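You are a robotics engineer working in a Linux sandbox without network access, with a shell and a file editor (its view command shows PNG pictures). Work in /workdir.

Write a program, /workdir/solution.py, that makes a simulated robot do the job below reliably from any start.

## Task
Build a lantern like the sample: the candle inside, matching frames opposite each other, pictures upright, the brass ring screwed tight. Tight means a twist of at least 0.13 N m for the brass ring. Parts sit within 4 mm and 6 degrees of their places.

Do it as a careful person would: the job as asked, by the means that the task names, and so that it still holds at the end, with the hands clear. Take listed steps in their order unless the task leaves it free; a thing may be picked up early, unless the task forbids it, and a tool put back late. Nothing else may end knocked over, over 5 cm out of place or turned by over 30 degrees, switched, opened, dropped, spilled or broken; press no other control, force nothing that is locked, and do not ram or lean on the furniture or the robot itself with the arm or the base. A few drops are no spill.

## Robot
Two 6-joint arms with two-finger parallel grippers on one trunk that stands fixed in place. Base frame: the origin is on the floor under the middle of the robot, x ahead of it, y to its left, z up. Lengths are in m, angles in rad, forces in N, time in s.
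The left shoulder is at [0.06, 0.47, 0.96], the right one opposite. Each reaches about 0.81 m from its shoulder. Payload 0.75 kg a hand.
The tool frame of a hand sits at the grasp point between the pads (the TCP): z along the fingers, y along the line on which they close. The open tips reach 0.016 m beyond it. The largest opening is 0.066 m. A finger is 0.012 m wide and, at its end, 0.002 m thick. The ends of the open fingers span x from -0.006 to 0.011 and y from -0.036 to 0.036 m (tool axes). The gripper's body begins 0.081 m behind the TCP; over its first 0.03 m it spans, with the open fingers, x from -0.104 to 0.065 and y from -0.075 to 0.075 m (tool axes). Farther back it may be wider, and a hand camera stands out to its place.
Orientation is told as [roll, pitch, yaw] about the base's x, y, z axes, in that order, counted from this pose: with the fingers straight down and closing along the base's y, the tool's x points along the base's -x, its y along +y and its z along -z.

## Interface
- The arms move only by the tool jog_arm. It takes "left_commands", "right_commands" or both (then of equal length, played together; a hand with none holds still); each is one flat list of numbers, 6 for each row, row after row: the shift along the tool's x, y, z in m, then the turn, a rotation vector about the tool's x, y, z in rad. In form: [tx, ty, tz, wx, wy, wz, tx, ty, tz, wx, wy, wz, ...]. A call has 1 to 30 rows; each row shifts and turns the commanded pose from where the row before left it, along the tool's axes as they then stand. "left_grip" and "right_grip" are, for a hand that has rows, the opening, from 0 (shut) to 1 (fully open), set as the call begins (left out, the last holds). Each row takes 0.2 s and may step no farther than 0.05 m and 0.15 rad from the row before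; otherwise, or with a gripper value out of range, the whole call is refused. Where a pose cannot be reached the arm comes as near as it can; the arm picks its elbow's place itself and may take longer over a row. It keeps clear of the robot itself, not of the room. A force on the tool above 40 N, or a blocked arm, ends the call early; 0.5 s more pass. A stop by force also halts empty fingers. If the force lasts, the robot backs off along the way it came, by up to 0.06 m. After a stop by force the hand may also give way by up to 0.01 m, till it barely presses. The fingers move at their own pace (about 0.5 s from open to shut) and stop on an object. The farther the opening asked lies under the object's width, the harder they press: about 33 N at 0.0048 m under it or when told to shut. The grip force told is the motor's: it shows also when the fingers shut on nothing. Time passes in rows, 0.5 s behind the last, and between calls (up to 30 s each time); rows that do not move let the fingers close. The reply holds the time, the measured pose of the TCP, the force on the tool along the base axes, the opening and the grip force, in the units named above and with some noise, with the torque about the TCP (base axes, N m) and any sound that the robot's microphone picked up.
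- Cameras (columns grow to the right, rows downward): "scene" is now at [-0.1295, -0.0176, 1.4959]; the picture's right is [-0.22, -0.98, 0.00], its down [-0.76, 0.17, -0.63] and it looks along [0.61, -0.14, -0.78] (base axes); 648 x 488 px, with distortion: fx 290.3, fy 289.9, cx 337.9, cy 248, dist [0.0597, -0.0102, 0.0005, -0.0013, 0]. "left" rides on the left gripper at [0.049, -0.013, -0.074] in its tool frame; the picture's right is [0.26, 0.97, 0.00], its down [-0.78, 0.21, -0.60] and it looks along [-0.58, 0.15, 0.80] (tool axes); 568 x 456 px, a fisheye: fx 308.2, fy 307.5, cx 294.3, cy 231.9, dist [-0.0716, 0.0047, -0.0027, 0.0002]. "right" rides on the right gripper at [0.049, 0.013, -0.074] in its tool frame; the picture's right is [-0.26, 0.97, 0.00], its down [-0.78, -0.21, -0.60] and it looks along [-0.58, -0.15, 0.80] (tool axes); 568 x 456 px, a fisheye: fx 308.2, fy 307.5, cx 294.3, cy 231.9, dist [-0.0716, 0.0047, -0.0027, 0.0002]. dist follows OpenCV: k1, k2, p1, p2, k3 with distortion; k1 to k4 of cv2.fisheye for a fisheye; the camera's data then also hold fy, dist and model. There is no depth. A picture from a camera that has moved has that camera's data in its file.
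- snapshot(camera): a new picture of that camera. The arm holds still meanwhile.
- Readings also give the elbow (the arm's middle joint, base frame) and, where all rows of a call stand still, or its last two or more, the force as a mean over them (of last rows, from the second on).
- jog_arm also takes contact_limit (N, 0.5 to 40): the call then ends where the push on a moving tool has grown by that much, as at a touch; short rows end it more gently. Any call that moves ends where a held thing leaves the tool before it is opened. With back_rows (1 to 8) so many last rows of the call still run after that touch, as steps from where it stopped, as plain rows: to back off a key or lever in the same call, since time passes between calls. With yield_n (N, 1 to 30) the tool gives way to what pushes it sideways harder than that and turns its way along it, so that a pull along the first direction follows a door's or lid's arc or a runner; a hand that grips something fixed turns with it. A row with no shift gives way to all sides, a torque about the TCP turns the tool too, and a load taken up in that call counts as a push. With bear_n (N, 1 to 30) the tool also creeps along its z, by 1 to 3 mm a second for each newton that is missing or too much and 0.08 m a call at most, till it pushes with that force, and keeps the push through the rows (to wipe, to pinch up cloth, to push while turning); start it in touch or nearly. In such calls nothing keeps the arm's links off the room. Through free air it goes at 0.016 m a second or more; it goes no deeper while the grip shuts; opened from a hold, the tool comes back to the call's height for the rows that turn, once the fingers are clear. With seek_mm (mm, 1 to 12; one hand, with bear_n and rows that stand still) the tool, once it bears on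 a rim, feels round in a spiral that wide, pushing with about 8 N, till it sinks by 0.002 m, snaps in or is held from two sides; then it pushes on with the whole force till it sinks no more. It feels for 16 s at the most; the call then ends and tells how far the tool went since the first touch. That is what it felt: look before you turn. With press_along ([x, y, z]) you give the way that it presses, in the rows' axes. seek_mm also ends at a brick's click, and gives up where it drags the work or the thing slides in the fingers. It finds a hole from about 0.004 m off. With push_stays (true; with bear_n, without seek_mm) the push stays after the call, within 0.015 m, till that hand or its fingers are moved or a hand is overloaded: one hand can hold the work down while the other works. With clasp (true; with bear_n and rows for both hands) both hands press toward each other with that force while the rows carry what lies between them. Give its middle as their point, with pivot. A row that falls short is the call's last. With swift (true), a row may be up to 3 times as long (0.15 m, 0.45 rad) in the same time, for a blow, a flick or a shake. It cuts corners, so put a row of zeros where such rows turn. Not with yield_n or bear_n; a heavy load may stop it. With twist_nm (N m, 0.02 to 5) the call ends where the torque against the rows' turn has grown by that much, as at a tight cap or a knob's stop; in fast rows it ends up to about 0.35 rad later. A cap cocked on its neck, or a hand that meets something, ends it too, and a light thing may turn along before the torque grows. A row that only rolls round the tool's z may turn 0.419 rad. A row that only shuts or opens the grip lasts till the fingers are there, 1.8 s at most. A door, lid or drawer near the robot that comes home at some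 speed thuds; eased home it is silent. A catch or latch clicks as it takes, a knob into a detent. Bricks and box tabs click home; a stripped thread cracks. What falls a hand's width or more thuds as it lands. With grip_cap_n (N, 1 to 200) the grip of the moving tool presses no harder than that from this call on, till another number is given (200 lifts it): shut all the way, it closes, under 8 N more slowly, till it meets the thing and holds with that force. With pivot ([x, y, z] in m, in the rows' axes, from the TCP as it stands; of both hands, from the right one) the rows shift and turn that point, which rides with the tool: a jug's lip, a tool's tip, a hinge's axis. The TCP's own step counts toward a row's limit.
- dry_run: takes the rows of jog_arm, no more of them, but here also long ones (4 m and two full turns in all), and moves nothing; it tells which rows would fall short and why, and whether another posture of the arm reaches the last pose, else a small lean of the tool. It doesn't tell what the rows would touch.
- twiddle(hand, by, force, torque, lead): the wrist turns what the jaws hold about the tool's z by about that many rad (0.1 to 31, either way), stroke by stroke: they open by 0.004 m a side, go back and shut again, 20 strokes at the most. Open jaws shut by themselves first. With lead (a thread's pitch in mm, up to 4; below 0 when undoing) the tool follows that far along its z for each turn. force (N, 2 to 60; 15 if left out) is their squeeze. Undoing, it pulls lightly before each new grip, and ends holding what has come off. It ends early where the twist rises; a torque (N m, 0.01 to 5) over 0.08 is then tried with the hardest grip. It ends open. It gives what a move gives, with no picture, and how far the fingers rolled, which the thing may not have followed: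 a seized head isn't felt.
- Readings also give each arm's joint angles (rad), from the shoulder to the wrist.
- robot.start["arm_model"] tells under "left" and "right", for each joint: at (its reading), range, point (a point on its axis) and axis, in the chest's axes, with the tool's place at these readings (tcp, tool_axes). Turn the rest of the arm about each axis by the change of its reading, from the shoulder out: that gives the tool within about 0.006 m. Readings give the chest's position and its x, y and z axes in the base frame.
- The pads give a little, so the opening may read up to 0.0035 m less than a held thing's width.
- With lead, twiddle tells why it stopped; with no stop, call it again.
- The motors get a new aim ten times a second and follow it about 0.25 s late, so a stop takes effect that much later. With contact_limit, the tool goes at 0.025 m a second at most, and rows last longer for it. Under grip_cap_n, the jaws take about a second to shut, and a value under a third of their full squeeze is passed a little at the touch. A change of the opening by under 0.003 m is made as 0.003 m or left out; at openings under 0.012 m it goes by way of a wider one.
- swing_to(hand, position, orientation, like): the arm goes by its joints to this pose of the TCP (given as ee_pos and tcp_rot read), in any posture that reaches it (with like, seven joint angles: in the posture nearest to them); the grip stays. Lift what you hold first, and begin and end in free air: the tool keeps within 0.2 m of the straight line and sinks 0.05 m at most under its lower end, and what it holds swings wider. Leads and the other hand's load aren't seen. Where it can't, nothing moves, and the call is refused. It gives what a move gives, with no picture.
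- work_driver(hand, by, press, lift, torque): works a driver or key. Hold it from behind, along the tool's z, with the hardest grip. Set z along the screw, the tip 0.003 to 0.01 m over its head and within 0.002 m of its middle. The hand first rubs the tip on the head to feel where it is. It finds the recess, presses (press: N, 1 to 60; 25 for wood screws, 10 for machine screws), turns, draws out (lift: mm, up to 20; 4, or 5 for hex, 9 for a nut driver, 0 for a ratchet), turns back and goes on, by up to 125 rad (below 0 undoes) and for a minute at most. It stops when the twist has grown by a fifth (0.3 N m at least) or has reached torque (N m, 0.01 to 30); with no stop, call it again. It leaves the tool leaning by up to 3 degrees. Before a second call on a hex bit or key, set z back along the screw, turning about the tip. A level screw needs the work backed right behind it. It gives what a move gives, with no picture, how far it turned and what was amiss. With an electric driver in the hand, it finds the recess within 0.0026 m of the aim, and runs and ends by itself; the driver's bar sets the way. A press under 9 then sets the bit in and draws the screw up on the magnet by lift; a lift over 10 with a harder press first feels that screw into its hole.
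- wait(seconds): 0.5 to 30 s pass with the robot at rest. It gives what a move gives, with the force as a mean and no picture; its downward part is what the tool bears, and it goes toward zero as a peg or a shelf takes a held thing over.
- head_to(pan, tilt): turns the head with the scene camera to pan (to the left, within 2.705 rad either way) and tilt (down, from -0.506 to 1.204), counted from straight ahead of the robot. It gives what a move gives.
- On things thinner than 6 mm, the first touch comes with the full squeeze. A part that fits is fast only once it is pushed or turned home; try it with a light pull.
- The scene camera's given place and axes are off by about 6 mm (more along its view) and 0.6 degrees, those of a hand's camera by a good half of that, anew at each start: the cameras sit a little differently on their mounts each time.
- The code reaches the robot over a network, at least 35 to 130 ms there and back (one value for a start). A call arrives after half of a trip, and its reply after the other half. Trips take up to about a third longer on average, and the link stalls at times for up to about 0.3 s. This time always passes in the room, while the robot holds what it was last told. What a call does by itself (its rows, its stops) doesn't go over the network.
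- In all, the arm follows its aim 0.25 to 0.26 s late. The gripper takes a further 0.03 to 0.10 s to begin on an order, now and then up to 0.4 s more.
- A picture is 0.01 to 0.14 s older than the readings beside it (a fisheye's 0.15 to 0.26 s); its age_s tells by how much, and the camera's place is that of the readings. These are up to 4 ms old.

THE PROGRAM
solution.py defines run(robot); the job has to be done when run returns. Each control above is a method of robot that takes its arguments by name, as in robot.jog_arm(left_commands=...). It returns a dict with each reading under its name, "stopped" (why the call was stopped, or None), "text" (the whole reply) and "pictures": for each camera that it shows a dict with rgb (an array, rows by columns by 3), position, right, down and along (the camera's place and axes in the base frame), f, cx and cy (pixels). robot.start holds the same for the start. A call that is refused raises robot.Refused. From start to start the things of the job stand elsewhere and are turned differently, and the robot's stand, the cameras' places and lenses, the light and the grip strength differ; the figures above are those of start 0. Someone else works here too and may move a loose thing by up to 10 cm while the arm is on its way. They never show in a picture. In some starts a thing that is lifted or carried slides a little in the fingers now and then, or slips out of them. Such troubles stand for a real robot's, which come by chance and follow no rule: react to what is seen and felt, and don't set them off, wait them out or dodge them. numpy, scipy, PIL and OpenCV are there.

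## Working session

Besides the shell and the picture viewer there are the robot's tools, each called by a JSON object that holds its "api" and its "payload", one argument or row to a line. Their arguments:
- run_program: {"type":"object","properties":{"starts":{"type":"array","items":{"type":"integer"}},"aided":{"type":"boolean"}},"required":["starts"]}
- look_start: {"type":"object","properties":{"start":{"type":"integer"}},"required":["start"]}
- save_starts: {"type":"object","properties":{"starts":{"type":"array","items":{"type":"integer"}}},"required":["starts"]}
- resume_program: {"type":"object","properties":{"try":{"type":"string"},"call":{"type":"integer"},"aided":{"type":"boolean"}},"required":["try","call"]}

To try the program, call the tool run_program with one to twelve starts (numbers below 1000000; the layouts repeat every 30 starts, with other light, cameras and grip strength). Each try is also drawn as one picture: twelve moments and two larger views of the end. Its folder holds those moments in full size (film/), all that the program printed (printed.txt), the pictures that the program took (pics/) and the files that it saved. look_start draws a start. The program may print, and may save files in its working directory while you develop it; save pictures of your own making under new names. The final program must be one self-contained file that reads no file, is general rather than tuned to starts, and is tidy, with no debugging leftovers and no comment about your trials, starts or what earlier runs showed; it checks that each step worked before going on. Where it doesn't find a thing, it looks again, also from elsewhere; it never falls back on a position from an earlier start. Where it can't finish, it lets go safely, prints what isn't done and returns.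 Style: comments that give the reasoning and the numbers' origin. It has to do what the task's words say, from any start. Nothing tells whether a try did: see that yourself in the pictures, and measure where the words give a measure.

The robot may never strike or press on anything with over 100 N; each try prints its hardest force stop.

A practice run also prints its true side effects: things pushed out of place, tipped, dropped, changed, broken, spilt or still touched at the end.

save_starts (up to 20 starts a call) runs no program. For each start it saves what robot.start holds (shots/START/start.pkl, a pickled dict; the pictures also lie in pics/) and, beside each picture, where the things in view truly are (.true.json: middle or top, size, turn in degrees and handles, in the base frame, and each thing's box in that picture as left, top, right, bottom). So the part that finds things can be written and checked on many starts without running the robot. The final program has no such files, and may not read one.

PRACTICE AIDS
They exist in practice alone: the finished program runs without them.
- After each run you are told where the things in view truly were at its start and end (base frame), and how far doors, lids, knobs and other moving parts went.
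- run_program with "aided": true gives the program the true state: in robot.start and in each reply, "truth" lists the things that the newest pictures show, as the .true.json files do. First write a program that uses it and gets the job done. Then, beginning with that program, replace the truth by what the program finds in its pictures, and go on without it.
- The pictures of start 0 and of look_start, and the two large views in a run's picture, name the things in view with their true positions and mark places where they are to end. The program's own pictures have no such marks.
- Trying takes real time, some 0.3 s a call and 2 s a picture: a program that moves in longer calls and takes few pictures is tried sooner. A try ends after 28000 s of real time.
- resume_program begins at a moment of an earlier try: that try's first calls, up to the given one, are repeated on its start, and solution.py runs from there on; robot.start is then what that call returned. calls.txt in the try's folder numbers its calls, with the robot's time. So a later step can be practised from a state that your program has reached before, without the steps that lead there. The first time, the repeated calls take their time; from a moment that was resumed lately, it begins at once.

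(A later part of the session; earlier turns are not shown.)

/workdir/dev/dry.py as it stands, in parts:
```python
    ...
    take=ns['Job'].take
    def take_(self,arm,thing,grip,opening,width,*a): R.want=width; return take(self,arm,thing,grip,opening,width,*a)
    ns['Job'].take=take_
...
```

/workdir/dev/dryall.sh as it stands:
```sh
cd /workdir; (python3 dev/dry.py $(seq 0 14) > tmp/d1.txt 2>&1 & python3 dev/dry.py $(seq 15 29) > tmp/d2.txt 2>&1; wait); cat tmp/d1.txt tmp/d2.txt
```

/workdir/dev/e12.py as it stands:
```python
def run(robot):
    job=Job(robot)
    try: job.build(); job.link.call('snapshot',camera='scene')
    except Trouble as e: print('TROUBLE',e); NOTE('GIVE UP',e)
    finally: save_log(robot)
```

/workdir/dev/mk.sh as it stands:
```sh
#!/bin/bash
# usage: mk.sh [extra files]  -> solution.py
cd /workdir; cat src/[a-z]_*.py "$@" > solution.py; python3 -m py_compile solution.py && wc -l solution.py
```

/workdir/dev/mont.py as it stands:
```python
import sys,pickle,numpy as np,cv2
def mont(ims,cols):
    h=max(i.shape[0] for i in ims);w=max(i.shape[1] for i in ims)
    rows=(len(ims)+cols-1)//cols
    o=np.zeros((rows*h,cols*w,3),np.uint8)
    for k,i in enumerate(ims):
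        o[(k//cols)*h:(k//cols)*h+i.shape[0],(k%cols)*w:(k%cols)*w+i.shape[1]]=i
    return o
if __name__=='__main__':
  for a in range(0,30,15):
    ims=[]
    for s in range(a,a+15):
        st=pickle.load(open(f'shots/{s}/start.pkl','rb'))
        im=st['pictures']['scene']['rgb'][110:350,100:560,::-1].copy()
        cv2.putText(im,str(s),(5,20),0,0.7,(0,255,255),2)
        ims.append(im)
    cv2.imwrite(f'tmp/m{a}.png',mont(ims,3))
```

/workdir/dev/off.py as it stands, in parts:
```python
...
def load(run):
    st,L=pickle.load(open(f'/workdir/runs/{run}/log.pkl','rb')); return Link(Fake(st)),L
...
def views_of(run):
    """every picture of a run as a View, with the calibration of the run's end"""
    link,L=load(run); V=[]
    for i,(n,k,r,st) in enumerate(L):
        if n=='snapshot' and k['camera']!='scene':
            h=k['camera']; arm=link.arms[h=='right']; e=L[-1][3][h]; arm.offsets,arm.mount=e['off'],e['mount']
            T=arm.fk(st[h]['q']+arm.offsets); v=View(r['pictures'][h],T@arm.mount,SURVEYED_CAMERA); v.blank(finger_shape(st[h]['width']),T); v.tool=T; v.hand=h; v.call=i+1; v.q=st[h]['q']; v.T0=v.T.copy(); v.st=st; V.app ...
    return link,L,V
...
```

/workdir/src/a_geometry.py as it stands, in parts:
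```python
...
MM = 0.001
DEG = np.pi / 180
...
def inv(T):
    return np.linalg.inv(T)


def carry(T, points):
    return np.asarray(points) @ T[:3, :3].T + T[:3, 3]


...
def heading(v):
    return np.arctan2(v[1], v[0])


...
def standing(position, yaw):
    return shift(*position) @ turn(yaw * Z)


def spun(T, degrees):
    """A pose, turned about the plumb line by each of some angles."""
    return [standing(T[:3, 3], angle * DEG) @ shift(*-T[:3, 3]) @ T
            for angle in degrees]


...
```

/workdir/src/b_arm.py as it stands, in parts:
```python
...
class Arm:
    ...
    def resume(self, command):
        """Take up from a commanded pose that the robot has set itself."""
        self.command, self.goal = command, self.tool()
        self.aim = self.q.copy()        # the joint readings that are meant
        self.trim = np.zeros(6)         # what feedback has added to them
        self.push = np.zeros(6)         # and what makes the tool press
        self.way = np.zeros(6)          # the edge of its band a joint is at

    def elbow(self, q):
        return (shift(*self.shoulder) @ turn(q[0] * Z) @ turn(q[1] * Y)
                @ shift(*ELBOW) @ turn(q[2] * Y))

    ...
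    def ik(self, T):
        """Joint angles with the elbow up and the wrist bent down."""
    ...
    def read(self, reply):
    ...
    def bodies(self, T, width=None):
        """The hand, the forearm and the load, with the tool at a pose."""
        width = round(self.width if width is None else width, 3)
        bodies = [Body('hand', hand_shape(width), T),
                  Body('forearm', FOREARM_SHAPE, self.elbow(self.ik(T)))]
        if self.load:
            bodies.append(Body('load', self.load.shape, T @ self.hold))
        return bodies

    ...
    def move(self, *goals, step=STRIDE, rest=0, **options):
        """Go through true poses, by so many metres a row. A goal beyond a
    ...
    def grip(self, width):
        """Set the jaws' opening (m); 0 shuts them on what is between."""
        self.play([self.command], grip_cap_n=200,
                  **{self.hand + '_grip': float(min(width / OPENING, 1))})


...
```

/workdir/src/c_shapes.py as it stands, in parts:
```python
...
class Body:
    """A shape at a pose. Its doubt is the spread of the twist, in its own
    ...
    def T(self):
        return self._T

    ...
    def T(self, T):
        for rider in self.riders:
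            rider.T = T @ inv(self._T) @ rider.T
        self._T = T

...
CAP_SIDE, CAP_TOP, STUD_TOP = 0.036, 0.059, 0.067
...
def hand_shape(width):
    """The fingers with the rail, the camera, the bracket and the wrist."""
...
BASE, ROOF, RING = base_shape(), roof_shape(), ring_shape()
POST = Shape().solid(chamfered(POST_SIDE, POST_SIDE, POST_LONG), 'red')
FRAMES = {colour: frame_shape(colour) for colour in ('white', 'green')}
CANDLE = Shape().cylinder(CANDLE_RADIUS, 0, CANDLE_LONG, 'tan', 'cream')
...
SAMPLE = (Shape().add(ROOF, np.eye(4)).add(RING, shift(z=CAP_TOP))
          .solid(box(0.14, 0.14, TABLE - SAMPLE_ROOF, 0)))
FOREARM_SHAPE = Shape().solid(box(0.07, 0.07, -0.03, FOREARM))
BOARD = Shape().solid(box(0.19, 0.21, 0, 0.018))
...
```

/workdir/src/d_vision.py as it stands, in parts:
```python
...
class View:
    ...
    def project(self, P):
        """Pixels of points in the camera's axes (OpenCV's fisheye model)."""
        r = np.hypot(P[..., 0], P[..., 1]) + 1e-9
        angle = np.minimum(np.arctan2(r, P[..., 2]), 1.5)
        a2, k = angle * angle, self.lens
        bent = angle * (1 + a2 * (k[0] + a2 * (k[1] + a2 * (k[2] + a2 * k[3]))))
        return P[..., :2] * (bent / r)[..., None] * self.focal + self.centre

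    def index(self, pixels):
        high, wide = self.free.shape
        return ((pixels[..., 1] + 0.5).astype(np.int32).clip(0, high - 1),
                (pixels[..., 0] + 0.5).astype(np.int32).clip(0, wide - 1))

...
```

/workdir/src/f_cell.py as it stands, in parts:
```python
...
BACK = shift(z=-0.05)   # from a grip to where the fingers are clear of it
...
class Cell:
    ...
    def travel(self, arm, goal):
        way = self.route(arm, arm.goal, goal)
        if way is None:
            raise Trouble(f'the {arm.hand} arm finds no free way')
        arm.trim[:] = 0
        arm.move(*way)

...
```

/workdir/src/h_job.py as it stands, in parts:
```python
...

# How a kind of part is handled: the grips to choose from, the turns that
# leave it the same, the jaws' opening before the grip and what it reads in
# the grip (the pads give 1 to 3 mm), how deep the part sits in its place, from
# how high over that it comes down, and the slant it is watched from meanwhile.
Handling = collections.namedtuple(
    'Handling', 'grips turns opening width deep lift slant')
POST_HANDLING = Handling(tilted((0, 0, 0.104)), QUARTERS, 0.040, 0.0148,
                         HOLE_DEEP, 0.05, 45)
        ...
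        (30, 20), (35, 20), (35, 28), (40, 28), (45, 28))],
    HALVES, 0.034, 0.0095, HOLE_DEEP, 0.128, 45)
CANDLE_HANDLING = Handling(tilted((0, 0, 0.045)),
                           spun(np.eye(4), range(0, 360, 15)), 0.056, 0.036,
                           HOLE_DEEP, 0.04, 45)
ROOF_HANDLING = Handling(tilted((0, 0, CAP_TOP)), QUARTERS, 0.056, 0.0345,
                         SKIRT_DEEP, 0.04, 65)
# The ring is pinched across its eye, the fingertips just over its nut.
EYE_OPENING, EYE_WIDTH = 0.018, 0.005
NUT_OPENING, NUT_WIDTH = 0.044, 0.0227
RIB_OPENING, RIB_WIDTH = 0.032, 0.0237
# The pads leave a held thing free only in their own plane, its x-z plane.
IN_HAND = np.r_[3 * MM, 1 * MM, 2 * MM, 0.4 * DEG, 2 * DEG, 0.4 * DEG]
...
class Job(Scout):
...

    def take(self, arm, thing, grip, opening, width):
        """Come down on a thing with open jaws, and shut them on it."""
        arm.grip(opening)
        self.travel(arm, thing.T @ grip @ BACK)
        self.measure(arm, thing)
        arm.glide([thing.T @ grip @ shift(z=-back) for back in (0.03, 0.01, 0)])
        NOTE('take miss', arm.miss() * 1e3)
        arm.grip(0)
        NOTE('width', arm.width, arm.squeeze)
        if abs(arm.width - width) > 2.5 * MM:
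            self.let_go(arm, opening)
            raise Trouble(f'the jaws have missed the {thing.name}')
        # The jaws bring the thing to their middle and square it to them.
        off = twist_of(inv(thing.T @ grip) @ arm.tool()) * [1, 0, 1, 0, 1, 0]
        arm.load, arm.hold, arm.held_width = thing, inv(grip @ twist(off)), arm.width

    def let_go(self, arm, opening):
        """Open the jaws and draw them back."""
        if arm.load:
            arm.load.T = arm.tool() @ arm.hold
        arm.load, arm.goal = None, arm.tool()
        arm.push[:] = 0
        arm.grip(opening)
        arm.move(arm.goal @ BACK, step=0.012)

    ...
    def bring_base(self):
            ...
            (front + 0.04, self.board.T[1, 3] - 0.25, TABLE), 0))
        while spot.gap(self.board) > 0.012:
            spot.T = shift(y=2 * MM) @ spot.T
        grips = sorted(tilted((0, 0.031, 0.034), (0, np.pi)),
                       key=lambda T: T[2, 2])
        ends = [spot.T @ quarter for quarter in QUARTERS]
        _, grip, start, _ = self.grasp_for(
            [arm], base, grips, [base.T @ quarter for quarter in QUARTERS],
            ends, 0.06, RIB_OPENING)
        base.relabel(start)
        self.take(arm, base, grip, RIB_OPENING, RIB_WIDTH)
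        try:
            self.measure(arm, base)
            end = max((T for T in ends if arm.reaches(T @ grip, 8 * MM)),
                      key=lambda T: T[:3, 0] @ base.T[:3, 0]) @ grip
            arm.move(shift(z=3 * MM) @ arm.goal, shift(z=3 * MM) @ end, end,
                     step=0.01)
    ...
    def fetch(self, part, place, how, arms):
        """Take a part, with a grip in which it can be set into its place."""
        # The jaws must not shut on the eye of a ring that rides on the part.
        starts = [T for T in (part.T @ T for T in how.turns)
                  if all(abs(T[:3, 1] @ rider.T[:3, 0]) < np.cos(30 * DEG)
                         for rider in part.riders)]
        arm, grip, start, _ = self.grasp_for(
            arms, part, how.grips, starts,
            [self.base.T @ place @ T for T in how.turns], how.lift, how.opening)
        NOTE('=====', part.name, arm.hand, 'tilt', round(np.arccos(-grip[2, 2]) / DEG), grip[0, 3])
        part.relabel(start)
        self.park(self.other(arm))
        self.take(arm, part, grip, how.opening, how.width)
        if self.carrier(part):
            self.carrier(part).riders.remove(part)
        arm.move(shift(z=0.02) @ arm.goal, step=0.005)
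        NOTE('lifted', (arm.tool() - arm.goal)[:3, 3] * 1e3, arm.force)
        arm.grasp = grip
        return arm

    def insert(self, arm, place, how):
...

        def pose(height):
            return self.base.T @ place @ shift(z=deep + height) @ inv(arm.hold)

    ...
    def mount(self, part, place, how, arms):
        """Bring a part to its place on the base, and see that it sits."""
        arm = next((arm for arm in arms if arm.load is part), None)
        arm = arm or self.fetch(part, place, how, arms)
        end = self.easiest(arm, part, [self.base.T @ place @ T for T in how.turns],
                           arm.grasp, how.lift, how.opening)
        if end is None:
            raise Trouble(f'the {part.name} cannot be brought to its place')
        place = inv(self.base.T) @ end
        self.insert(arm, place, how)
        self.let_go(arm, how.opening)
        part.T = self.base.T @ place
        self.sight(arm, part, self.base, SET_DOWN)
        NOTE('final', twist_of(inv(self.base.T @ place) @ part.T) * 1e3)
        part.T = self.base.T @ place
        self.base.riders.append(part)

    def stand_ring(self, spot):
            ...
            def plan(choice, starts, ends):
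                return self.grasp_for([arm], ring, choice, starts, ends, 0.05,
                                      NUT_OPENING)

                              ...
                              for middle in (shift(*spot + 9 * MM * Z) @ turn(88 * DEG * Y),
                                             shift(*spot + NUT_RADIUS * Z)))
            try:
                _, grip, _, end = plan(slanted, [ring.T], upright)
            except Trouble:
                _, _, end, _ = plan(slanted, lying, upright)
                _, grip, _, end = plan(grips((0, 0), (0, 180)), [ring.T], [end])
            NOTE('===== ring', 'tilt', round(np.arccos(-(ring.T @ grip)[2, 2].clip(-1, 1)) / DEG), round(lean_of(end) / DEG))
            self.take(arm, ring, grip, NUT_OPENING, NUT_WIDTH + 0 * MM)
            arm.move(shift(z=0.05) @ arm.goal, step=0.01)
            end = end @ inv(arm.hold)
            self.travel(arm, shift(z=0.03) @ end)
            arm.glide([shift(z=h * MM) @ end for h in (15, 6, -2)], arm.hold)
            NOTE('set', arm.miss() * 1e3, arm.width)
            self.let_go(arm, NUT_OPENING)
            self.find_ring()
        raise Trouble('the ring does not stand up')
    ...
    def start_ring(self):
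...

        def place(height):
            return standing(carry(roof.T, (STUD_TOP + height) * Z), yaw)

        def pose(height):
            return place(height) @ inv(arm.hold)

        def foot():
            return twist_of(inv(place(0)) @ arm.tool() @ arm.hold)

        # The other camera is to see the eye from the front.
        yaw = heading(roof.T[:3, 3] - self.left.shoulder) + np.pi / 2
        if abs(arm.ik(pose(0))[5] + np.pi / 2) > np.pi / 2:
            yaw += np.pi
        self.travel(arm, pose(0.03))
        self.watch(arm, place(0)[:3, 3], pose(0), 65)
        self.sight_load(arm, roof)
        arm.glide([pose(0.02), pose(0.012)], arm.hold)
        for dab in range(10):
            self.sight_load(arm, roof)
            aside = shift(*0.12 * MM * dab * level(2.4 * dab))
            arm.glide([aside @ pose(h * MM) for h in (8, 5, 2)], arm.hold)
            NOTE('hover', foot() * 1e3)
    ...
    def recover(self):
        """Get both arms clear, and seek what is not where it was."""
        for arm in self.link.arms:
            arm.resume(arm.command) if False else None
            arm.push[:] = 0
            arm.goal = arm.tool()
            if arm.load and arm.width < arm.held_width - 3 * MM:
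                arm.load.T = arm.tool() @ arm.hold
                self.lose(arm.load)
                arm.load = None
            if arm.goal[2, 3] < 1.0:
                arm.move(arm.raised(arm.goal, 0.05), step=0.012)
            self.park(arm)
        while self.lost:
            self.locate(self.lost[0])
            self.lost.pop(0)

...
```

```bash
cd /workdir && python3 - <<'E'
p='src/b_arm.py'; s=open(p).read()
s=s.replace('''        """The hand, the forearm and the load, with the tool at a pose."""
        width = round(self.width if width is None else width, 3)
        bodies = [Body('hand', hand_shape(width), T),
                  Body('forearm', FOREARM_SHAPE, self.elbow(self.ik(T)))]
        if self.load:
''','''        """The hand and the forearm with the tool at a pose: with the jaws
        open so wide, or else as they are and with their load."""
        bodies = [Body('hand', hand_shape(round(width or self.width, 3)), T),
                  Body('forearm', FOREARM_SHAPE, self.elbow(self.ik(T)))]
        if self.load and not width:
''')
open(p,'w').write(s)
p='src/h_job.py'; s=open(p).read()
s=s.replace("'grips turns opening width deep lift slant'","'grips turns jaws deep lift slant'")
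s=s.replace('''# How a kind of part is handled: the grips to choose from, the turns that
# leave it the same, the jaws' opening before the grip and what it reads in
# the grip (the pads give 1 to 3 mm), how deep the part sits in its place, from
# how high over that it comes down, and the slant it is watched from meanwhile.
''','''# The jaws' opening before a grip, and the least and most that it reads in a
# good one: the width of what is gripped, less up to 4 mm that the pads give.
Jaws = collections.namedtuple('Jaws', 'opening least most')
# How a kind of part is handled: the grips to choose from, the turns that leave
# it the same, the jaws, how deep it sits in its place, from how high over that
# it comes down, and the slant from which it is watched meanwhile.
''')
s=s.replace("QUARTERS, 0.040, 0.0148,","QUARTERS, Jaws(0.040, 0.012, 0.018),").replace("HALVES, 0.034, 0.0095,","HALVES, Jaws(0.034, 0.007, 0.014),").replace("0.056, 0.036,","Jaws(0.056, 0.033, 0.04),").replace("0.056, 0.0345,","Jaws(0.056, 0.032, 0.038),")
s=s.replace('''EYE_OPENING, EYE_WIDTH = 0.018, 0.005
NUT_OPENING, NUT_WIDTH = 0.044, 0.0227
RIB_OPENING, RIB_WIDTH = 0.032, 0.0237
''','''EYE_JAWS = Jaws(0.018, 0.003, 0.007)
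NUT_JAWS = Jaws(0.044, 0.020, 0.037)        # they may catch the eye as well
RIB_JAWS = Jaws(0.032, 0.021, 0.026)
''')
s=s.replace("def take(self, arm, thing, grip, opening, width):","def take(self, arm, thing, grip, jaws):").replace("        arm.grip(opening)\n        self.travel","        arm.grip(jaws.opening)\n        self.travel")
s=s.replace("if abs(arm.width - width) > 2.5 * MM:\n            self.let_go(arm, opening)","if not jaws.least < arm.width < jaws.most:\n            self.let_go(arm, jaws)")
s=s.replace("def let_go(self, arm, opening):","def let_go(self, arm, jaws):").replace("        arm.grip(opening)\n        arm.move(arm.goal @ BACK","        arm.grip(jaws.opening)\n        arm.move(arm.goal @ BACK")
s=s.replace("ends, 0.06, RIB_OPENING)","ends, 0.06, RIB_JAWS.opening)").replace("RIB_OPENING, RIB_WIDTH","RIB_JAWS").replace("RIB_OPENING","RIB_JAWS")
s=s.replace("how.lift, how.opening)","how.lift, how.jaws.opening)").replace("how.opening, how.width","how.jaws").replace("self.let_go(arm, how.opening)","self.let_go(arm, how.jaws)")
s=s.replace("                                      NUT_OPENING)","                                      NUT_JAWS.opening)").replace("NUT_OPENING, NUT_WIDTH + 0 * MM","NUT_JAWS").replace("NUT_OPENING","NUT_JAWS").replace("EYE_OPENING, EYE_WIDTH","EYE_JAWS").replace("EYE_OPENING","EYE_JAWS")
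s=s.replace("            arm.resume(arm.command) if False else None\n","")
open(p,'w').write(s)
p='dev/dry.py'; s=open(p).read()
s=s.replace("def take_(self,arm,thing,grip,opening,width,*a): R.want=width; return take(self,arm,thing,grip,opening,width,*a)","def take_(self,arm,thing,grip,jaws,*a): R.want=jaws.least+.002; return take(self,arm,thing,grip,jaws,*a)")
open(p,'w').write(s)
E
dev/mk.sh dev/dbg.py dev/e12.py && python3 dev/dry.py 0 2
```

```text
1799 solution.py
0 calls 469 6.6 candle R 0, p R 25, p L 15, p L 10, p L 10, f L 20 1, f L 0, f L 35 2, f L 10, roof R 0,
2 calls 486 7.2 candle R 0, ring 41 11, p R 10, p L 10, p L 0, p L 0, f L 10, f L 0, f L 25 2, f L 0, roof R 0,
```

```bash
cd /workdir && bash dev/dryall.sh 2>&1 | cut -c1-200
```

```text
0 calls 469 7.0 candle R 0, p R 25, p L 15, p L 10, p L 10, f L 20 1, f L 0, f L 35 2, f L 10, roof R 0,
1 calls 495 7.1 candle R 0, ring 0 104, ring 47 16, p L 10, p L 0, p L 0, p L 0, f L 0, f L 0, f L 0, f L 0, roof R 0,
2 calls 486 7.3 candle R 0, ring 41 11, p R 10, p L 10, p L 0, p L 0, f L 10, f L 0, f L 25 2, f L 0, roof R 0,
3 calls 505 7.9 candle R 0, ring 0 104, ring 47 16, p R 0, p R 0, p R 0, p L 10, f R 20, f L 10, f R 10, f L 20, roof R 0,
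4 calls 526 8.4 candle R 0, ring 0 98, ring 47 10, p R 15, p R 20, p L 15, p L 20, f L 30 2, f L 15, f R 35 2, f L 15, roof R 0,
5 calls 511 9.0 candle R 0, ring 0 104, ring 47 16, p L 0, p L 0, p L 0, p L 0, f L 0, f L 0, f L 0, f L 0, roof R 10,
6 calls 469 7.9 candle R 25, p L 20, p L 0, p L 0, p L 10, f L 15, f L 0, f L 15, f L 0, roof R 35,
7 calls 490 7.6 candle R 0, ring 47 9, p R 25, p L 15, p L 10, p L 10, f L 20 1, f L 0, f L 40 28, f L 10, roof R 0,
8 calls 507 8.4 candle R 30, ring 0 104, ring 41 16, p L 10, p L 0, p L 0, p L 10, f L 10, f L 0, f L 10, f L 0, roof R 40,
9 calls 471 7.7 candle R 0, p L 10, p L 0, p L 0, p L 0, f L 0, f L 0, f L 0, f L 0, roof R 0,
Trying again: the right arm finds no free way.
Trying again: the right arm finds no free way.
Trying again: the right arm finds no free way.
Trying again: the right arm finds no free way.
TROUBLE the right arm finds no free way
10 calls 115 3.3 candle R 0, ring 47 16,
Trying again: the right arm finds no free way.
Trying again: the right arm finds no free way.
Trying again: the right arm finds no free way.
Trying again: the right arm finds no free way.
TROUBLE the right arm finds no free way
11 calls 95 2.8 candle R 0,
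12 calls 487 7.1 candle R 0, ring 47 16, p R 25, p L 15, p L 10, p L 15, f L 25 1, f L 0, f L 40 28, f L 10, roof R 10,
Trying again: the right arm finds no free way.
Trying again: the right arm finds no free way.
Trying again: the right arm finds no free way.
Trying again: the right arm finds no free way.
TROUBLE the right arm finds no free way
13 calls 115 3.1 candle R 0, ring 41 16,
Trying again: the right arm finds no free way.
Trying again: the right arm finds no free way.
Trying again: the right arm finds no free way.
Trying again: the right arm finds no free way.
TROUBLE the right arm finds no free way
14 calls 97 2.8 candle R 15,
15 calls 469 7.1 candle R 0, p L 0, p L 0, p L 0, p L 0, f L 0, f L 0, f L 0, f L 0, roof R 10,
Trying again: the right arm finds no free way.
Trying again: the right arm finds no free way.
Trying again: the right arm finds no free way.
Trying again: the right arm finds no free way.
TROUBLE the right arm finds no free way
16 calls 134 2.9 candle R 0, ring 0 104, ring 47 16,
17 calls 505 7.1 candle R 0, ring 47 10, p R 10, p L 10, p L 0, p L 0, f L 10, f L 0, f L 20 1, f L 0, roof R 0,
18 calls 494 7.5 candle R 10, ring 0 98, ring 47 10, p L 0, p L 0, p L 0, p L 0, f L 0, f L 0, f L 0, f L 0, roof R 20,
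19 calls 499 8.7 candle R 15, ring 0 104, ring 47 16, p L 0, p L 0, p L 0, p L 0, f L 0, f L 0, f L 0, f L 0, roof R 25,
20 calls 487 8.3 candle R 0, ring 47 16, p R 35, p L 20, p L 10, p L 20, f L 25 2, f L 10, f L 40 28, f L 10, roof R 10,
21 calls 482 8.3 candle R 0, p R 0, p L 10, p L 0, p L 0, f L 15, f L 0, f R 20 1, f L 10, roof R 0,
22 calls 487 7.9 candle R 10, ring 47 16, p L 30, p L 10, p L 10, p L 10, f L 20, f L 0, f L 25 1, f L 0, roof R 25,
23 calls 471 7.6 candle R 20, p L 0, p L 0, p L 0, p L 0, f L 0, f L 0, f L 0, f L 0, roof R 30,
Trying again: the right arm finds no free way.
Trying again: the right arm finds no free way.
Trying again: the right arm finds no free way.
Trying again: the right arm finds no free way.
TROUBLE the right arm finds no free way
24 calls 96 2.9 candle R 10,
25 calls 451 7.5 candle R 0, p L 0, p L 0, p L 0, p L 0, f L 0, f L 0, f L 0, f L 0, roof R 10,
26 calls 456 7.6 candle R 0, p L 0, p L 0, p L 0, p L 0, f L 0, f L 0, f L 0, f L 0, roof R 10,
27 calls 483 7.3 candle R 10, p L 30, p L 10, p L 10, p L 10, f L 20, f L 0, f L 25 1, f L 0, roof R 25,
28 calls 511 8.1 candle R 0, ring 0 99, ring 47 11, p L 0, p L 0, p L 0, p L 0, f L 0, f L 0, f L 0, f L 0, roof R 10,
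29 calls 491 8.3 candle R 10, ring 0 104, ring 47 16, p L 0, p L 0, p L 0, p L 0, f L 0, f L 0, f L 0, f L 0, roof R 20,
```

```bash
cd /workdir && for s in 10 11 13; do python3 dev/dry.py $s >/dev/null; grep -A2 -m1 "no way" tmp/dry$s/notes.txt | cut -c1-330; done
```

```text
[149] no way right [ 0.48 -0.18  0.87] [ 0.61  0.64  1.24  0.    1.26 -0.18] 64:load-roof -> [ 0.42 -0.3   0.88] [ 0.45  0.28  1.82 -0.    1.04 -3.13] 30:load-roof
[149]     None
[149]     None
[125] no way right [ 0.33 -0.2   0.87] [ 0.77  0.24  1.9   0.    1.   -0.82] 45:hand-base -> [ 0.38 -0.33  0.88] [ 0.42  0.13  2.03 -0.    0.97 -3.1 ] 30:load-roof
[125]     None
[125]     None
[149] no way right [ 0.35 -0.22  0.87] [ 0.7   0.26  1.88 -0.    1.    0.18] 69:hand-base -> [ 0.35 -0.34  0.88] [ 0.42  0.04  2.16  0.    0.94 -3.06] 30:load-roof
[149]     None
[149]     None
```

```bash
cd /workdir && python3 - <<'E'
p='src/h_job.py'; s=open(p).read()
a=s.index("        def place(height):\n            return standing(carry(roof.T, (STUD_TOP"); b=s.index("        def pose(height):\n            return place(height) @ inv(arm.hold)")
s=s[:a]+'''        # The other camera is to see the eye from about the front, and the
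        # wrist is to have a long first stroke before it.
        stud = standing(carry(roof.T, STUD_TOP * Z),
                        heading(roof.T[:3, 3] - self.left.shoulder))
        stud = min(spun(stud, (50, 70, 90, 110, 130, 230, 250, 270, 290, 310)),
                   key=lambda T: abs(arm.ik(T @ inv(arm.hold))[5] + 120 * DEG))

        def place(height):
            return standing(carry(roof.T, (STUD_TOP + height) * Z),
                            heading(stud[:, 0]))

'''+s[b:]
a=s.index("        # The other camera is to see the eye from the front."); b=s.index("        self.travel(arm, pose(0.03))")
s=s[:a]+s[b:]
open(p,'w').write(s)
E
dev/mk.sh dev/dbg.py dev/e12.py && python3 dev/dry.py 10 11 13 14 16 24 38 36 53 68 98| cut -c1-200
```

```text
1803 solution.py
10 calls 492 7.6 candle R 0, ring 47 16, p L 15, p L 0, p L 0, p L 0, f L 10, f L 0, f L 15, f L 0, roof R 10,
11 calls 450 7.0 candle R 0, p L 15, p L 0, p L 0, p L 0, f L 10, f L 0, f L 15, f L 0, roof R 0,
13 calls 491 7.5 candle R 0, ring 41 16, p L 10, p L 0, p L 0, p L 0, f L 0, f L 0, f L 10, f L 0, roof R 0,
14 calls 472 7.3 candle R 15, p L 10, p L 0, p L 0, p L 0, f L 0, f L 0, f L 0, f L 0, roof R 30,
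16 calls 506 8.0 candle R 0, ring 0 104, ring 47 16, p R 10, p L 0, p L 0, p L 0, f L 10, f L 0, f L 15, f L 0, roof R 0,
24 calls 455 8.2 candle R 10, p L 0, p L 0, p L 0, p L 0, f L 0, f L 0, f L 0, f L 0, roof R 15,
38 calls 497 8.1 candle R 30, ring 0 104, ring 41 16, p L 10, p L 0, p L 0, p L 10, f L 10, f L 0, f L 10, f L 0, roof R 40,
36 calls 451 7.1 candle R 25, p L 20, p L 0, p L 0, p L 10, f L 15, f L 0, f L 15, f L 0, roof R 35,
53 calls 449 6.9 candle R 20, p L 0, p L 0, p L 0, p L 0, f L 0, f L 0, f L 0, f L 0, roof R 30,
68 calls 497 7.2 candle R 30, ring 0 104, ring 41 16, p L 10, p L 0, p L 0, p L 10, f L 10, f L 0, f L 10, f L 0, roof R 40,
Trying again: no hand can get at the roof.
Trying again: no hand can get at the roof.
Trying again: no hand can get at the roof.
Trying again: no hand can get at the roof.
TROUBLE no hand can get at the roof
98 calls 489 7.8 candle R 30, ring 0 104, ring 41 16, p L 10, p L 0, p L 0, p L 10, f L 10, f L 0, f L 10, f L 0,
```

{"api": "run_program", "payload": {
  "starts": [31,33,34,35],
  "aided": true
}}

```text
start 31: the program ran to its end; ended at 516 s after 345 calls; force stops 0; side effects: lantern ring is still touched; picture: runs/017_start31/film.png
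truly, at the start (base frame, m): lantern base middle [0.349, -0.062, 0.763], turned -103.0 degrees; square post middle [0.265, 0.117, 0.815], turned -84.0 degrees; tree frame middle [0.256, 0.21, 0.814], turned -84.0 degrees; square post middle [0.317, 0.123, 0.815], turned -84.0 degrees; tree frame middle [0.307, 0.215, 0.814], turned -84.0 degrees; square post middle [0.369, 0.129, 0.815], turned -84.0 degrees; star frame middle [0.359, 0.221, 0.814], turned -84.0 degrees; square post middle [0.421, 0.134, 0.815], turned -84.0 degrees; star frame middle [0.411, 0.227, 0.814], turned -84.0 degrees; cream candle middle [0.386, -0.216, 0.786], turned -180.0 degrees; lantern roof middle [0.335, -0.335, 0.789], turned -88.0 degrees; brass ring middle [0.299, -0.21, 0.764], turned -41.0 degrees; lantern parts tray middle [0.333, -0.295, 0.755], turned -88.0 degrees; slotted board middle [0.337, 0.183, 0.759], turned -84.0 degrees; masking tape scrap middle [0.476, -0.318, 0.751], turned 131.0 degrees; craft spatula middle [0.676, -0.144, 0.77], turned 26.0 degrees
truly, at the end (base frame, m): lantern base middle [0.267, 0.004, 0.763], turned -91.0 degrees; square post middle [0.265, 0.117, 0.815], turned -84.0 degrees; tree frame middle [0.256, 0.21, 0.814], turned -84.0 degrees; square post middle [0.317, 0.123, 0.815], turned -84.0 degrees; tree frame middle [0.307, 0.215, 0.814], turned -84.0 degrees; square post middle [0.369, 0.129, 0.815], turned -84.0 degrees; star frame middle [0.359, 0.221, 0.814], turned -84.0 degrees; square post middle [0.421, 0.134, 0.815], turned -84.0 degrees; star frame middle [0.411, 0.227, 0.814], turned -84.0 degrees; cream candle middle [0.267, 0.004, 0.794], turned -151.0 degrees; lantern roof middle [0.301, -0.341, 1.021], turned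 139.0 degrees; brass ring middle [0.29, -0.347, 1.073], turned -152.0 degrees; lantern parts tray middle [0.336, -0.294, 0.755], turned -88.0 degrees; sample lantern middle [0.389, -0.569, 0.877], turned -82.0 degrees; masking tape scrap middle [0.476, -0.318, 0.751], turned 131.0 degrees; slotted board middle [0.337, 0.183, 0.759], turned -84.0 degrees
truly, parts that move: lower left frame tab turns from 0 (shut) to 100 (open) degrees: 92 at the start, 92 to 92 on the way, 92 at the end; bottom right frame tab turns from 0 (shut) to 100 (open) degrees: -0 at the start, -0 to -0 on the way, -0 at the end; lower right frame tab turns from 0 (shut) to 100 (open) degrees: -0 at the start, -0 to -0 on the way, -0 at the end; bottom left frame tab turns from 0 (shut) to 100 (open) degrees: 92 at the start, 92 to 92 on the way, 92 at the end
Trying again: the ring does not go on the stud.
Trying again: the roof is not where it was.
Trying again: the left arm finds no place to look from.
Trying again: the left arm finds no place to look from.
TROUBLE the left arm finds no place to look from

start 33: the program ran to its end; ended at 1136 s after 751 calls; force stops 0; side effects: none; picture: runs/017_start33/film.png
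truly, at the start (base frame, m): lantern base middle [0.311, -0.165, 0.763], turned 167.0 degrees; square post middle [0.259, 0.002, 0.815], turned -92.0 degrees; tree frame middle [0.263, 0.095, 0.814], turned -92.0 degrees; square post middle [0.311, 0.0, 0.815], turned -92.0 degrees; tree frame middle [0.315, 0.093, 0.814], turned -92.0 degrees; square post middle [0.363, -0.002, 0.815], turned -92.0 degrees; star frame middle [0.367, 0.09, 0.814], turned -92.0 degrees; square post middle [0.415, -0.004, 0.815], turned -92.0 degrees; star frame middle [0.419, 0.088, 0.814], turned -92.0 degrees; cream candle middle [0.4, -0.312, 0.786], turned -174.0 degrees; lantern roof middle [0.338, -0.441, 0.789], turned -89.0 degrees; brass ring middle [0.286, -0.32, 0.764], turned 47.0 degrees; lantern parts tray middle [0.337, -0.401, 0.755], turned -89.0 degrees; slotted board middle [0.339, 0.057, 0.759], turned -92.0 degrees; masking tape scrap middle [0.476, -0.418, 0.751], turned 131.0 degrees; sample lantern middle [0.323, -0.629, 0.877], turned -92.0 degrees
truly, at the end (base frame, m): lantern base middle [0.262, -0.126, 0.763], turned 179.0 degrees; square post middle [0.311, -0.18, 0.822], turned -91.0 degrees; tree frame middle [0.261, -0.176, 0.821], turned 179.0 degrees; square post middle [0.212, -0.178, 0.822], turned -91.0 degrees; tree frame middle [0.264, -0.076, 0.821], turned -1.0 degrees; square post middle [0.314, -0.078, 0.822], turned -91.0 degrees; star frame middle [0.312, -0.127, 0.821], turned -91.0 degrees; square post middle [0.213, -0.077, 0.822], turned -91.0 degrees; star frame middle [0.213, -0.125, 0.821], turned -91.0 degrees; cream candle middle [0.262, -0.126, 0.794], turned -145.0 degrees; lantern roof middle [0.264, -0.15, 0.908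], turned -2.0 degrees; brass ring middle [0.264, -0.154, 0.957], turned 63.0 degrees; lantern parts tray middle [0.336, -0.401, 0.755], turned -90.0 degrees; masking tape scrap middle [0.476, -0.418, 0.751], turned 131.0 degrees; sample lantern middle [0.323, -0.629, 0.877], turned -92.0 degrees; masking tape roll middle [0.59, 0.305, 0.762], turned -70.0 degrees
truly, parts that move: lower left frame tab turns from 0 (shut) to 100 (open) degrees: 92 at the start, 92 to 92 on the way, 92 at the end; bottom right frame tab turns from 0 (shut) to 100 (open) degrees: -0 at the start, -0 to -0 on the way, -0 at the end; bottom left frame tab turns from 0 (shut) to 100 (open) degrees: 92 at the start, 92 to 92 on the way, 92 at the end

start 34: the program ran to its end; ended at 1472 s after 1005 calls; force stops 0; side effects: lantern roof is still touched; picture: runs/017_start34/film.png
truly, at the start (base frame, m): lantern base middle [0.484, -0.104, 0.763], turned -21.0 degrees; square post middle [0.37, 0.058, 0.815], turned -96.0 degrees; tree frame middle [0.38, 0.15, 0.814], turned -96.0 degrees; square post middle [0.422, 0.052, 0.815], turned -96.0 degrees; tree frame middle [0.432, 0.144, 0.814], turned -96.0 degrees; square post middle [0.473, 0.046, 0.815], turned -96.0 degrees; star frame middle [0.484, 0.139, 0.814], turned -96.0 degrees; square post middle [0.525, 0.04, 0.815], turned -96.0 degrees; star frame middle [0.535, 0.133, 0.814], turned -96.0 degrees; cream candle middle [0.473, -0.27, 0.786], turned -89.0 degrees; lantern roof middle [0.435, -0.396, 0.789], turned -89.0 degrees; brass ring middle [0.361, -0.248, 0.766], turned 144.0 degrees; lantern parts tray middle [0.434, -0.356, 0.755], turned -89.0 degrees; cotton rag middle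 [0.675, 0.575, 0.753], its own corners [[0.608, 0.635, 0.751], [0.608, 0.628, 0.753], [0.61, 0.629, 0.754], [0.614, 0.633, 0.756]], 27% lying open; masking tape scrap middle [0.576, -0.368, 0.751], turned 131.0 degrees; sample lantern middle [0.417, -0.586, 0.877], turned -89.0 degrees
truly, at the end (base frame, m): lantern base middle [0.386, -0.068, 0.763], turned -2.0 degrees; square post middle [0.434, -0.119, 0.822], turned 179.0 degrees; tree frame middle [0.385, -0.118, 0.821], turned 179.0 degrees; square post middle [0.334, -0.116, 0.822], turned -92.0 degrees; tree frame middle [0.387, -0.018, 0.821], turned -2.0 degrees; square post middle [0.437, -0.019, 0.822], turned 179.0 degrees; star frame middle [0.436, -0.069, 0.821], turned -91.0 degrees; square post middle [0.337, -0.017, 0.822], turned 178.0 degrees; star frame middle [0.335, -0.067, 0.821], turned -91.0 degrees; cream candle middle [0.385, -0.068, 0.794], turned -75.0 degrees; lantern roof middle [0.397, -0.097, 0.931], turned 0.0 degrees; brass ring middle [0.398, -0.096, 0.98], turned 73.0 degrees; slotted board middle [0.454, 0.107, 0.759], turned -96.0 degrees; lantern parts tray middle [0.432, -0.355, 0.755], turned -89.0 degrees; masking tape scrap middle [0.593, 0.171, 0.752], turned -155.0 degrees; bottom right frame tab middle [0.698, -0.211, 0.764], turned to -0.0 degrees (shut 0.0, open 100.0)
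truly, parts that move: lower right frame tab turns from 0 (shut) to 100 (open) degrees: -0 at the start, -0 to -0 on the way, -0 at the end; bottom left frame tab turns from 0 (shut) to 100 (open) degrees: 92 at the start, 92 to 92 on the way, 92 at the end; lower left frame tab turns from 0 (shut) to 100 (open) degrees: 92 at the start, 92 to 92 on the way, 92 at the end; upper left frame tab turns from 0 (shut) to 100 (open) degrees: -0 at the start, -0 to -0 on the way, -0 at the end; bottom right frame tab turns from 0 (shut) to 100 (open) degrees: -0 at the start, -0 to -0 on the way, -0 at the end
Trying again: the right arm was stopped on its way.
Trying again: the jaws have missed the ring.
Trying again: the base is not where it was.
Trying again: the base is not where it was.
Trying again: the base is not where it was.
Trying again: the base is not where it was.
TROUBLE the base is not where it was

start 35: the program ran to its end; ended at 513 s after 362 calls; force stops 0; side effects: lantern ring is still touched; picture: runs/017_start35/film.png
truly, at the start (base frame, m): lantern base middle [0.353, 0.012, 0.763], turned 176.0 degrees; square post middle [0.268, 0.183, 0.815], turned -92.0 degrees; tree frame middle [0.271, 0.276, 0.814], turned -92.0 degrees; square post middle [0.32, 0.182, 0.815], turned -92.0 degrees; tree frame middle [0.323, 0.274, 0.814], turned -92.0 degrees; square post middle [0.372, 0.18, 0.815], turned -92.0 degrees; star frame middle [0.375, 0.273, 0.814], turned -92.0 degrees; square post middle [0.424, 0.179, 0.815], turned -92.0 degrees; star frame middle [0.427, 0.272, 0.814], turned -92.0 degrees; cream candle middle [0.359, -0.142, 0.786], turned -88.0 degrees; lantern roof middle [0.324, -0.269, 0.789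], turned -88.0 degrees; brass ring middle [0.263, -0.134, 0.764], turned 58.0 degrees; slotted board middle [0.348, 0.239, 0.759], turned -92.0 degrees; masking tape scrap middle [0.493, 0.271, 0.752], turned -155.0 degrees; lantern parts tray middle [0.322, -0.229, 0.755], turned -88.0 degrees; masking tape strip middle [0.582, 0.413, 0.762], its own corners [[0.518, 0.442, 0.75], [0.645, 0.432, 0.751], [0.645, 0.432, 0.774], [0.518, 0.442, 0.773]], 17% lying open
truly, at the end (base frame, m): lantern base middle [0.28, 0.057, 0.763], turned 179.0 degrees; square post middle [0.268, 0.183, 0.815], turned -92.0 degrees; tree frame middle [0.271, 0.276, 0.814], turned -92.0 degrees; square post middle [0.32, 0.182, 0.815], turned -92.0 degrees; tree frame middle [0.323, 0.274, 0.814], turned -92.0 degrees; square post middle [0.372, 0.18, 0.815], turned -92.0 degrees; star frame middle [0.375, 0.273, 0.814], turned -92.0 degrees; square post middle [0.424, 0.179, 0.815], turned -92.0 degrees; star frame middle [0.427, 0.272, 0.814], turned -92.0 degrees; cream candle middle [0.279, 0.057, 0.794], turned -60.0 degrees; lantern roof middle [0.305, -0.338, 1.023], turned 141.0 degrees; brass ring middle [0.299, -0.34, 1.076], turned -151.0 degrees; sample lantern middle [0.305, -0.486, 0.877], turned -78.0 degrees; lantern parts tray middle [0.325, -0.227, 0.755], turned -88.0 degrees; masking tape scrap middle [0.476, -0.268, 0.751], turned 131.0 degrees; bottom left frame tab middle [0.567, -0.028, 0.768], turned to 92.0 degrees (shut 0.0, open 100.0)
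truly, parts that move: bottom left frame tab turns from 0 (shut) to 100 (open) degrees: 92 at the start, 92 to 92 on the way, 92 at the end; bottom right frame tab turns from 0 (shut) to 100 (open) degrees: -0 at the start, -0 to -0 on the way, -0 at the end; lower right frame tab turns from 0 (shut) to 100 (open) degrees: -0 at the start, -0 to -0 on the way, -0 at the end
Trying again: the ring does not go on the stud.
Trying again: the roof is not where it was.
Trying again: the roof is not to be seen.
Trying again: the roof is not to be seen.
TROUBLE the roof is not to be seen
```

```bash
cd /workdir && cat > dev/n.sh <<'E'
#!/bin/bash
# usage: n.sh run_start from-pattern lines
sed -n "/$2/,\$p" /workdir/runs/$1/notes.txt | sed -E 's/ +/ /g; s/\[ /[/g' | head -${3:-40} | cut -c1-${4:-170}
E
chmod +x dev/n.sh; dev/n.sh 017_start31 "===== ring" 200 | grep -v "match\|calib" | tail -n +8 | head -42; echo; dev/n.sh 017_start33 "===== roof" 40
```

```text
[147] width 0.0235 30.3
[153] set [-0.55 -0.64 1.3 -4.06 0.69 -0.07] 0.0235
[164] ring [394.04 -208.33 777.28] 0.7955010635123858
[171] take miss [-0.27 0.71 0.84 0.7 0.37 0.75]
[172] width 0.0051 29.7
[179] sight 0.55 [-0.17 -0.21 2.12 -8.83 3.94 -4.88] 0.89 [-0.42 -0.58 0.04 4.98 0.45 0.12] [1.6 1.04 4.16]
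[185] sight 0.54 [0.48 0.24 -0.44 -5.58 -17.46 -4.56] 0.89 [0.29 -0.61 0.09 -0.03 1.27 0.61] [2.22 1.78 5.04]
[188] hover [0.32 -0.38 1.41 -0.42 1.03 -0.53]
[189] try 0 [-0.95 -0.57 -0.09 -4.95 5.19 -2.65]
[193] sight 0.53 [0.88 -0.15 1.1 -10.45 -57.02 -4.86] 0.89 [0.47 0.08 -0.19 1.77 -5.46 -1.72] [2.11 1.86 4.77]
[193] seen [0.05 -0.72 1.2 -15.48 -51.83 -7.34]
[198] sight 0.57 [0.96 0.24 -0.22 -12.28 11.18 -4.25] 0.86 [-0.09 0.5 0.13 -1.17 3.48 2.13] [2.2 2.07 4.58]
[201] hover [0.63 -0.33 2.4 -2.19 0.49 -0.52]
[202] try 1 [-0.61 -0.48 0.69 -5.56 3.07 -0.41]
[206] sight 0.57 [0.03 0.1 0.7 -2.01 -56.79 0.84] 0.86 [0.56 -0.24 0.53 -1.55 -1.35 -1.16] [2.16 2.59 4.66]
[206] seen [-0.09 -0.32 0.87 -7.58 -53.72 0.59]
[211] sight 0.58 [0.43 0.4 -0.63 -0.61 -92.29 -0.53] 0.92 [-0.43 0.64 0.01 -1.54 3.66 -0.96] [2.51 2.05 4.37]
[214] hover [-0.96 1.58 1.76 0.72 -2.53 -4.15]
[215] try 2 [-0.37 -0.57 0.29 -1.9 4.86 1.19]
[219] sight 0.57 [-0.28 -0.4 0.93 2.92 0.01 0.96] 0.93 [0.49 -0.32 0.44 3.06 4.12 -0.64] [2.83 3.92 5.03]
[219] seen [0.27 -1.15 0.78 1.02 4.87 2.14]
[224] sight 0.52 [-0.47 -0.43 -0.12 -7.34 -4.79 -1.05] 0.94 [-0.27 0.33 -0.16 1.22 0.57 1.93] [1.96 3.21 5.05]
[227] hover [0.89 -0.44 0.97 -2.28 -2.74 3.58]
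[228] try 3 [-0.72 -1.64 0.33 -0.9 5.9 0.85]
[232] sight 0.54 [-0.44 -0.66 0.74 2.95 1.52 -2.23] 0.93 [0.66 -0.31 0.11 -0.55 -2.48 -3.75] [2.85 4.06 5.11]
[232] seen [-0.59 -2.36 0.97 2.04 7.42 -1.39]
[237] sight 0.54 [-0.3 -0.36 0.25 -2.71 -10.64 -1.48] 0.94 [-0.2 0.46 -0.28 -0.32 1.94 3.44] [2.46 3. 4.8 ]
[240] hover [0.5 0.54 2.42 4.88 -1.48 -0.86]
[241] try 4 [-0.41 -0.74 0.12 -6.92 7.29 -6.83]
[245] sight 0.57 [-1.11 -0.79 1.15 -0.17 55.14 -0.9 ] 0.93 [0.64 -0.33 0.53 0.76 1.74 -1.21] [2.53 4.7 5.86]
[245] seen [-0.67 -1.58 0.76 -6.91 62.43 -7.92]
[250] sight 0.57 [0.36 0.11 0.16 -4.81 -44.82 -0.95] 0.93 [-0.25 0.22 -0.43 -0.8 -3.31 0.95] [1.91 2.66 5.01]
[253] hover [-0.65 0.19 2.17 -2.12 -0.3 -4.9 ]
[254] try 5 [-1.26 -0.58 0. -2.6 10.9 8.7 ]
[258] sight 0.56 [-0.36 -0.35 1.27 5.39 -11.85 2.27] 0.93 [0.59 -0.04 0.4 0.62 6.4 -1.4 ] [3.09 4.89 5.42]
[258] seen [-0.62 -0.61 0.89 2.85 -0.92 10.95]
[263] sight 0.56 [-0.4 -0.6 0.07 -7.36 -3.23 -3.43] 0.94 [0.03 0.35 -0.19 1.02 -4.64 1.74] [2.16 3.93 5.01]
[266] hover [0.83 -0.67 1.52 0.58 -1.71 4.38]
[267] try 6 [-1.59 -0.84 0.36 -0.85 8.61 -1.92]
[271] sight 0.54 [-0.17 -0.52 0.71 9.67 1.12 2.97] 0.92 [1.12 -0.29 0.17 -1.62 2.38 0.61] [2.93 4.94 5.4 ]
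[271] seen [-0.5 -1.03 0.92 8.84 9.72 1.01]
[276] sight 0.57 [-0.85 -0.39 0.12 -6.87 12.98 -3.58] 0.94 [-0.1 1.1 -0.65 5.23 -3.36 0.37] [1.95 4.01 5.36]

[715] ===== roof right tilt 0 0.0
[720] match roof 0.78 [0.19 -0.21 -0.16 -3.96 1.18 -0.88]
[723] take miss [-0.72 0.13 0.31 2.54 -0.84 -3.21]
[724] width 0.0355 33.5
[725] lifted [-0.89 0.93 -2.43] [-0.8 -1.7 -8.2]
[731] sight 0.69 [-0.93 -0. -2.57 -1.23 16.31 -1.02] 0.64 [0.5 -4.59 -0.74 -1.36 1.44 -12.87] [3.8 0.45 3.83]
[736] sight 0.63 [-0.07 0.09 -0.09 0.34 0.55 -0.39] 0.61 [0.29 -14.19 -1.78 10.9 9.98 -6.52] [1.19 8.34 22.08]
[739] hover [-0.55 -0.46 3.64 -2.38 -1.64 -4.02]
[740] try 0 [2.1 -1.36 -1.32 -4.03 -7.83 0.27]
[741] half [1.64 -1.17 -3.32 -4.85 -8.96 0.04]
[742] down [2.88 -0.92 -4.54 -4.81 -11.73 0.55]
[748] sight 0.65 [-1.35 -0.63 3.08 -12.08 -57.25 -3.41] 0.66 [-2.24 2.37 -1.28 15.47 13.09 0.06] [0.3 8.99 21.64]
[748] final [-1.77 -1.21 4.43 -25.19 -41.8 -3. ]
```

```bash
cd /workdir && cat >> dev/off.py <<'E'
def shapes(): return {'base':BASE,'post':POST,'white frame':FRAMES['white'],'green frame':FRAMES['green'],'candle':CANDLE,'roof':ROOF,'ring':RING,'board':BOARD,'sample':SAMPLE}
def state(L,call):
    """the bodies as believed at a snapshot call (1-based)"""
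    return [Body(n,shapes()[n],T.copy()) for n,T,h in L[call-1][3]['things']]
def next_state(L,call):
    for i in range(call,len(L)):
        if L[i][0]=='snapshot' and 'things' in L[i][3]: return state(L,i+1)
def tru(L,call,name): return [t for t in L[call-1][2].get('truth',[]) if name in t['name']]
def crop_at(view,p,half=60,scale=4,im=None):
    u=view.project(carry(inv(view.T),p)[None])[0]
    if im is None: im=cv2.resize((view.rgb-6).clip(0,255).astype(np.uint8)[...,::-1],None,fx=scale,fy=scale,interpolation=cv2.INTER_CUBIC)
    h=half*scale; im=cv2.copyMakeBorder(im,2*h,2*h,2*h,2*h,0); c=(u*scale).astype(int)+2*h
    return im[c[1]-h:c[1]+h,c[0]-h:c[0]+h]
E
cat > tmp/v.py <<'E'
exec(open('/workdir/dev/off.py').read())
link,L,V=views_of('017_start31'); ims=[]
for v in V:
    if v.hand=='left' and v.call in (185,193,206,219,232,245,258,271):
        roof=[b for b in state(L,v.call) if b.name=='roof'][0]
        ims.append(crop_at(v,carry(roof.T,.08*Z),40,4)); print(v.call,[(t['name'],t['centre'],t['yaw'],t['tilt']) for t in tru(L,v.call,'ring')+tru(L,v.call,'roof')])
cv2.imwrite('/workdir/tmp/a.png',mont(ims,4))
E
python3 tmp/v.py
```

```text
185 [('brass ring', [0.335, -0.336, 0.857], -21.0, 1), ('stirring stick', [0.6, -0.455, 0.751], -8.0, 0), ('lantern roof', [0.335, -0.335, 0.789], -88.0, 0)]
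193 [('brass ring', [0.337, -0.336, 0.846], -21.0, 1), ('stirring stick', [0.6, -0.455, 0.751], -8.0, 0), ('lantern roof', [0.335, -0.335, 0.789], -88.0, 0)]
206 [('brass ring', [0.337, -0.336, 0.846], -20.0, 1), ('stirring stick', [0.6, -0.455, 0.751], -8.0, 0), ('lantern roof', [0.336, -0.335, 0.789], -88.0, 0)]
219 [('brass ring', [0.335, -0.333, 0.846], -20.0, 9), ('stirring stick', [0.6, -0.455, 0.751], -8.0, 0), ('lantern roof', [0.336, -0.334, 0.789], -88.0, 0)]
232 [('brass ring', [0.336, -0.332, 0.846], -20.0, 9), ('stirring stick', [0.6, -0.455, 0.751], -8.0, 0), ('lantern roof', [0.336, -0.334, 0.789], -88.0, 0)]
245 [('brass ring', [0.336, -0.333, 0.846], -20.0, 8), ('stirring stick', [0.6, -0.455, 0.751], -8.0, 0), ('lantern roof', [0.337, -0.334, 0.789], -88.0, 0)]
258 [('brass ring', [0.338, -0.334, 0.846], -19.0, 6), ('stirring stick', [0.6, -0.455, 0.751], -8.0, 0), ('lantern roof', [0.337, -0.334, 0.789], -88.0, 0)]
271 [('brass ring', [0.339, -0.333, 0.846], -20.0, 6), ('stirring stick', [0.6, -0.455, 0.751], -8.0, 0), ('lantern roof', [0.338, -0.334, 0.789], -88.0, 0)]
```

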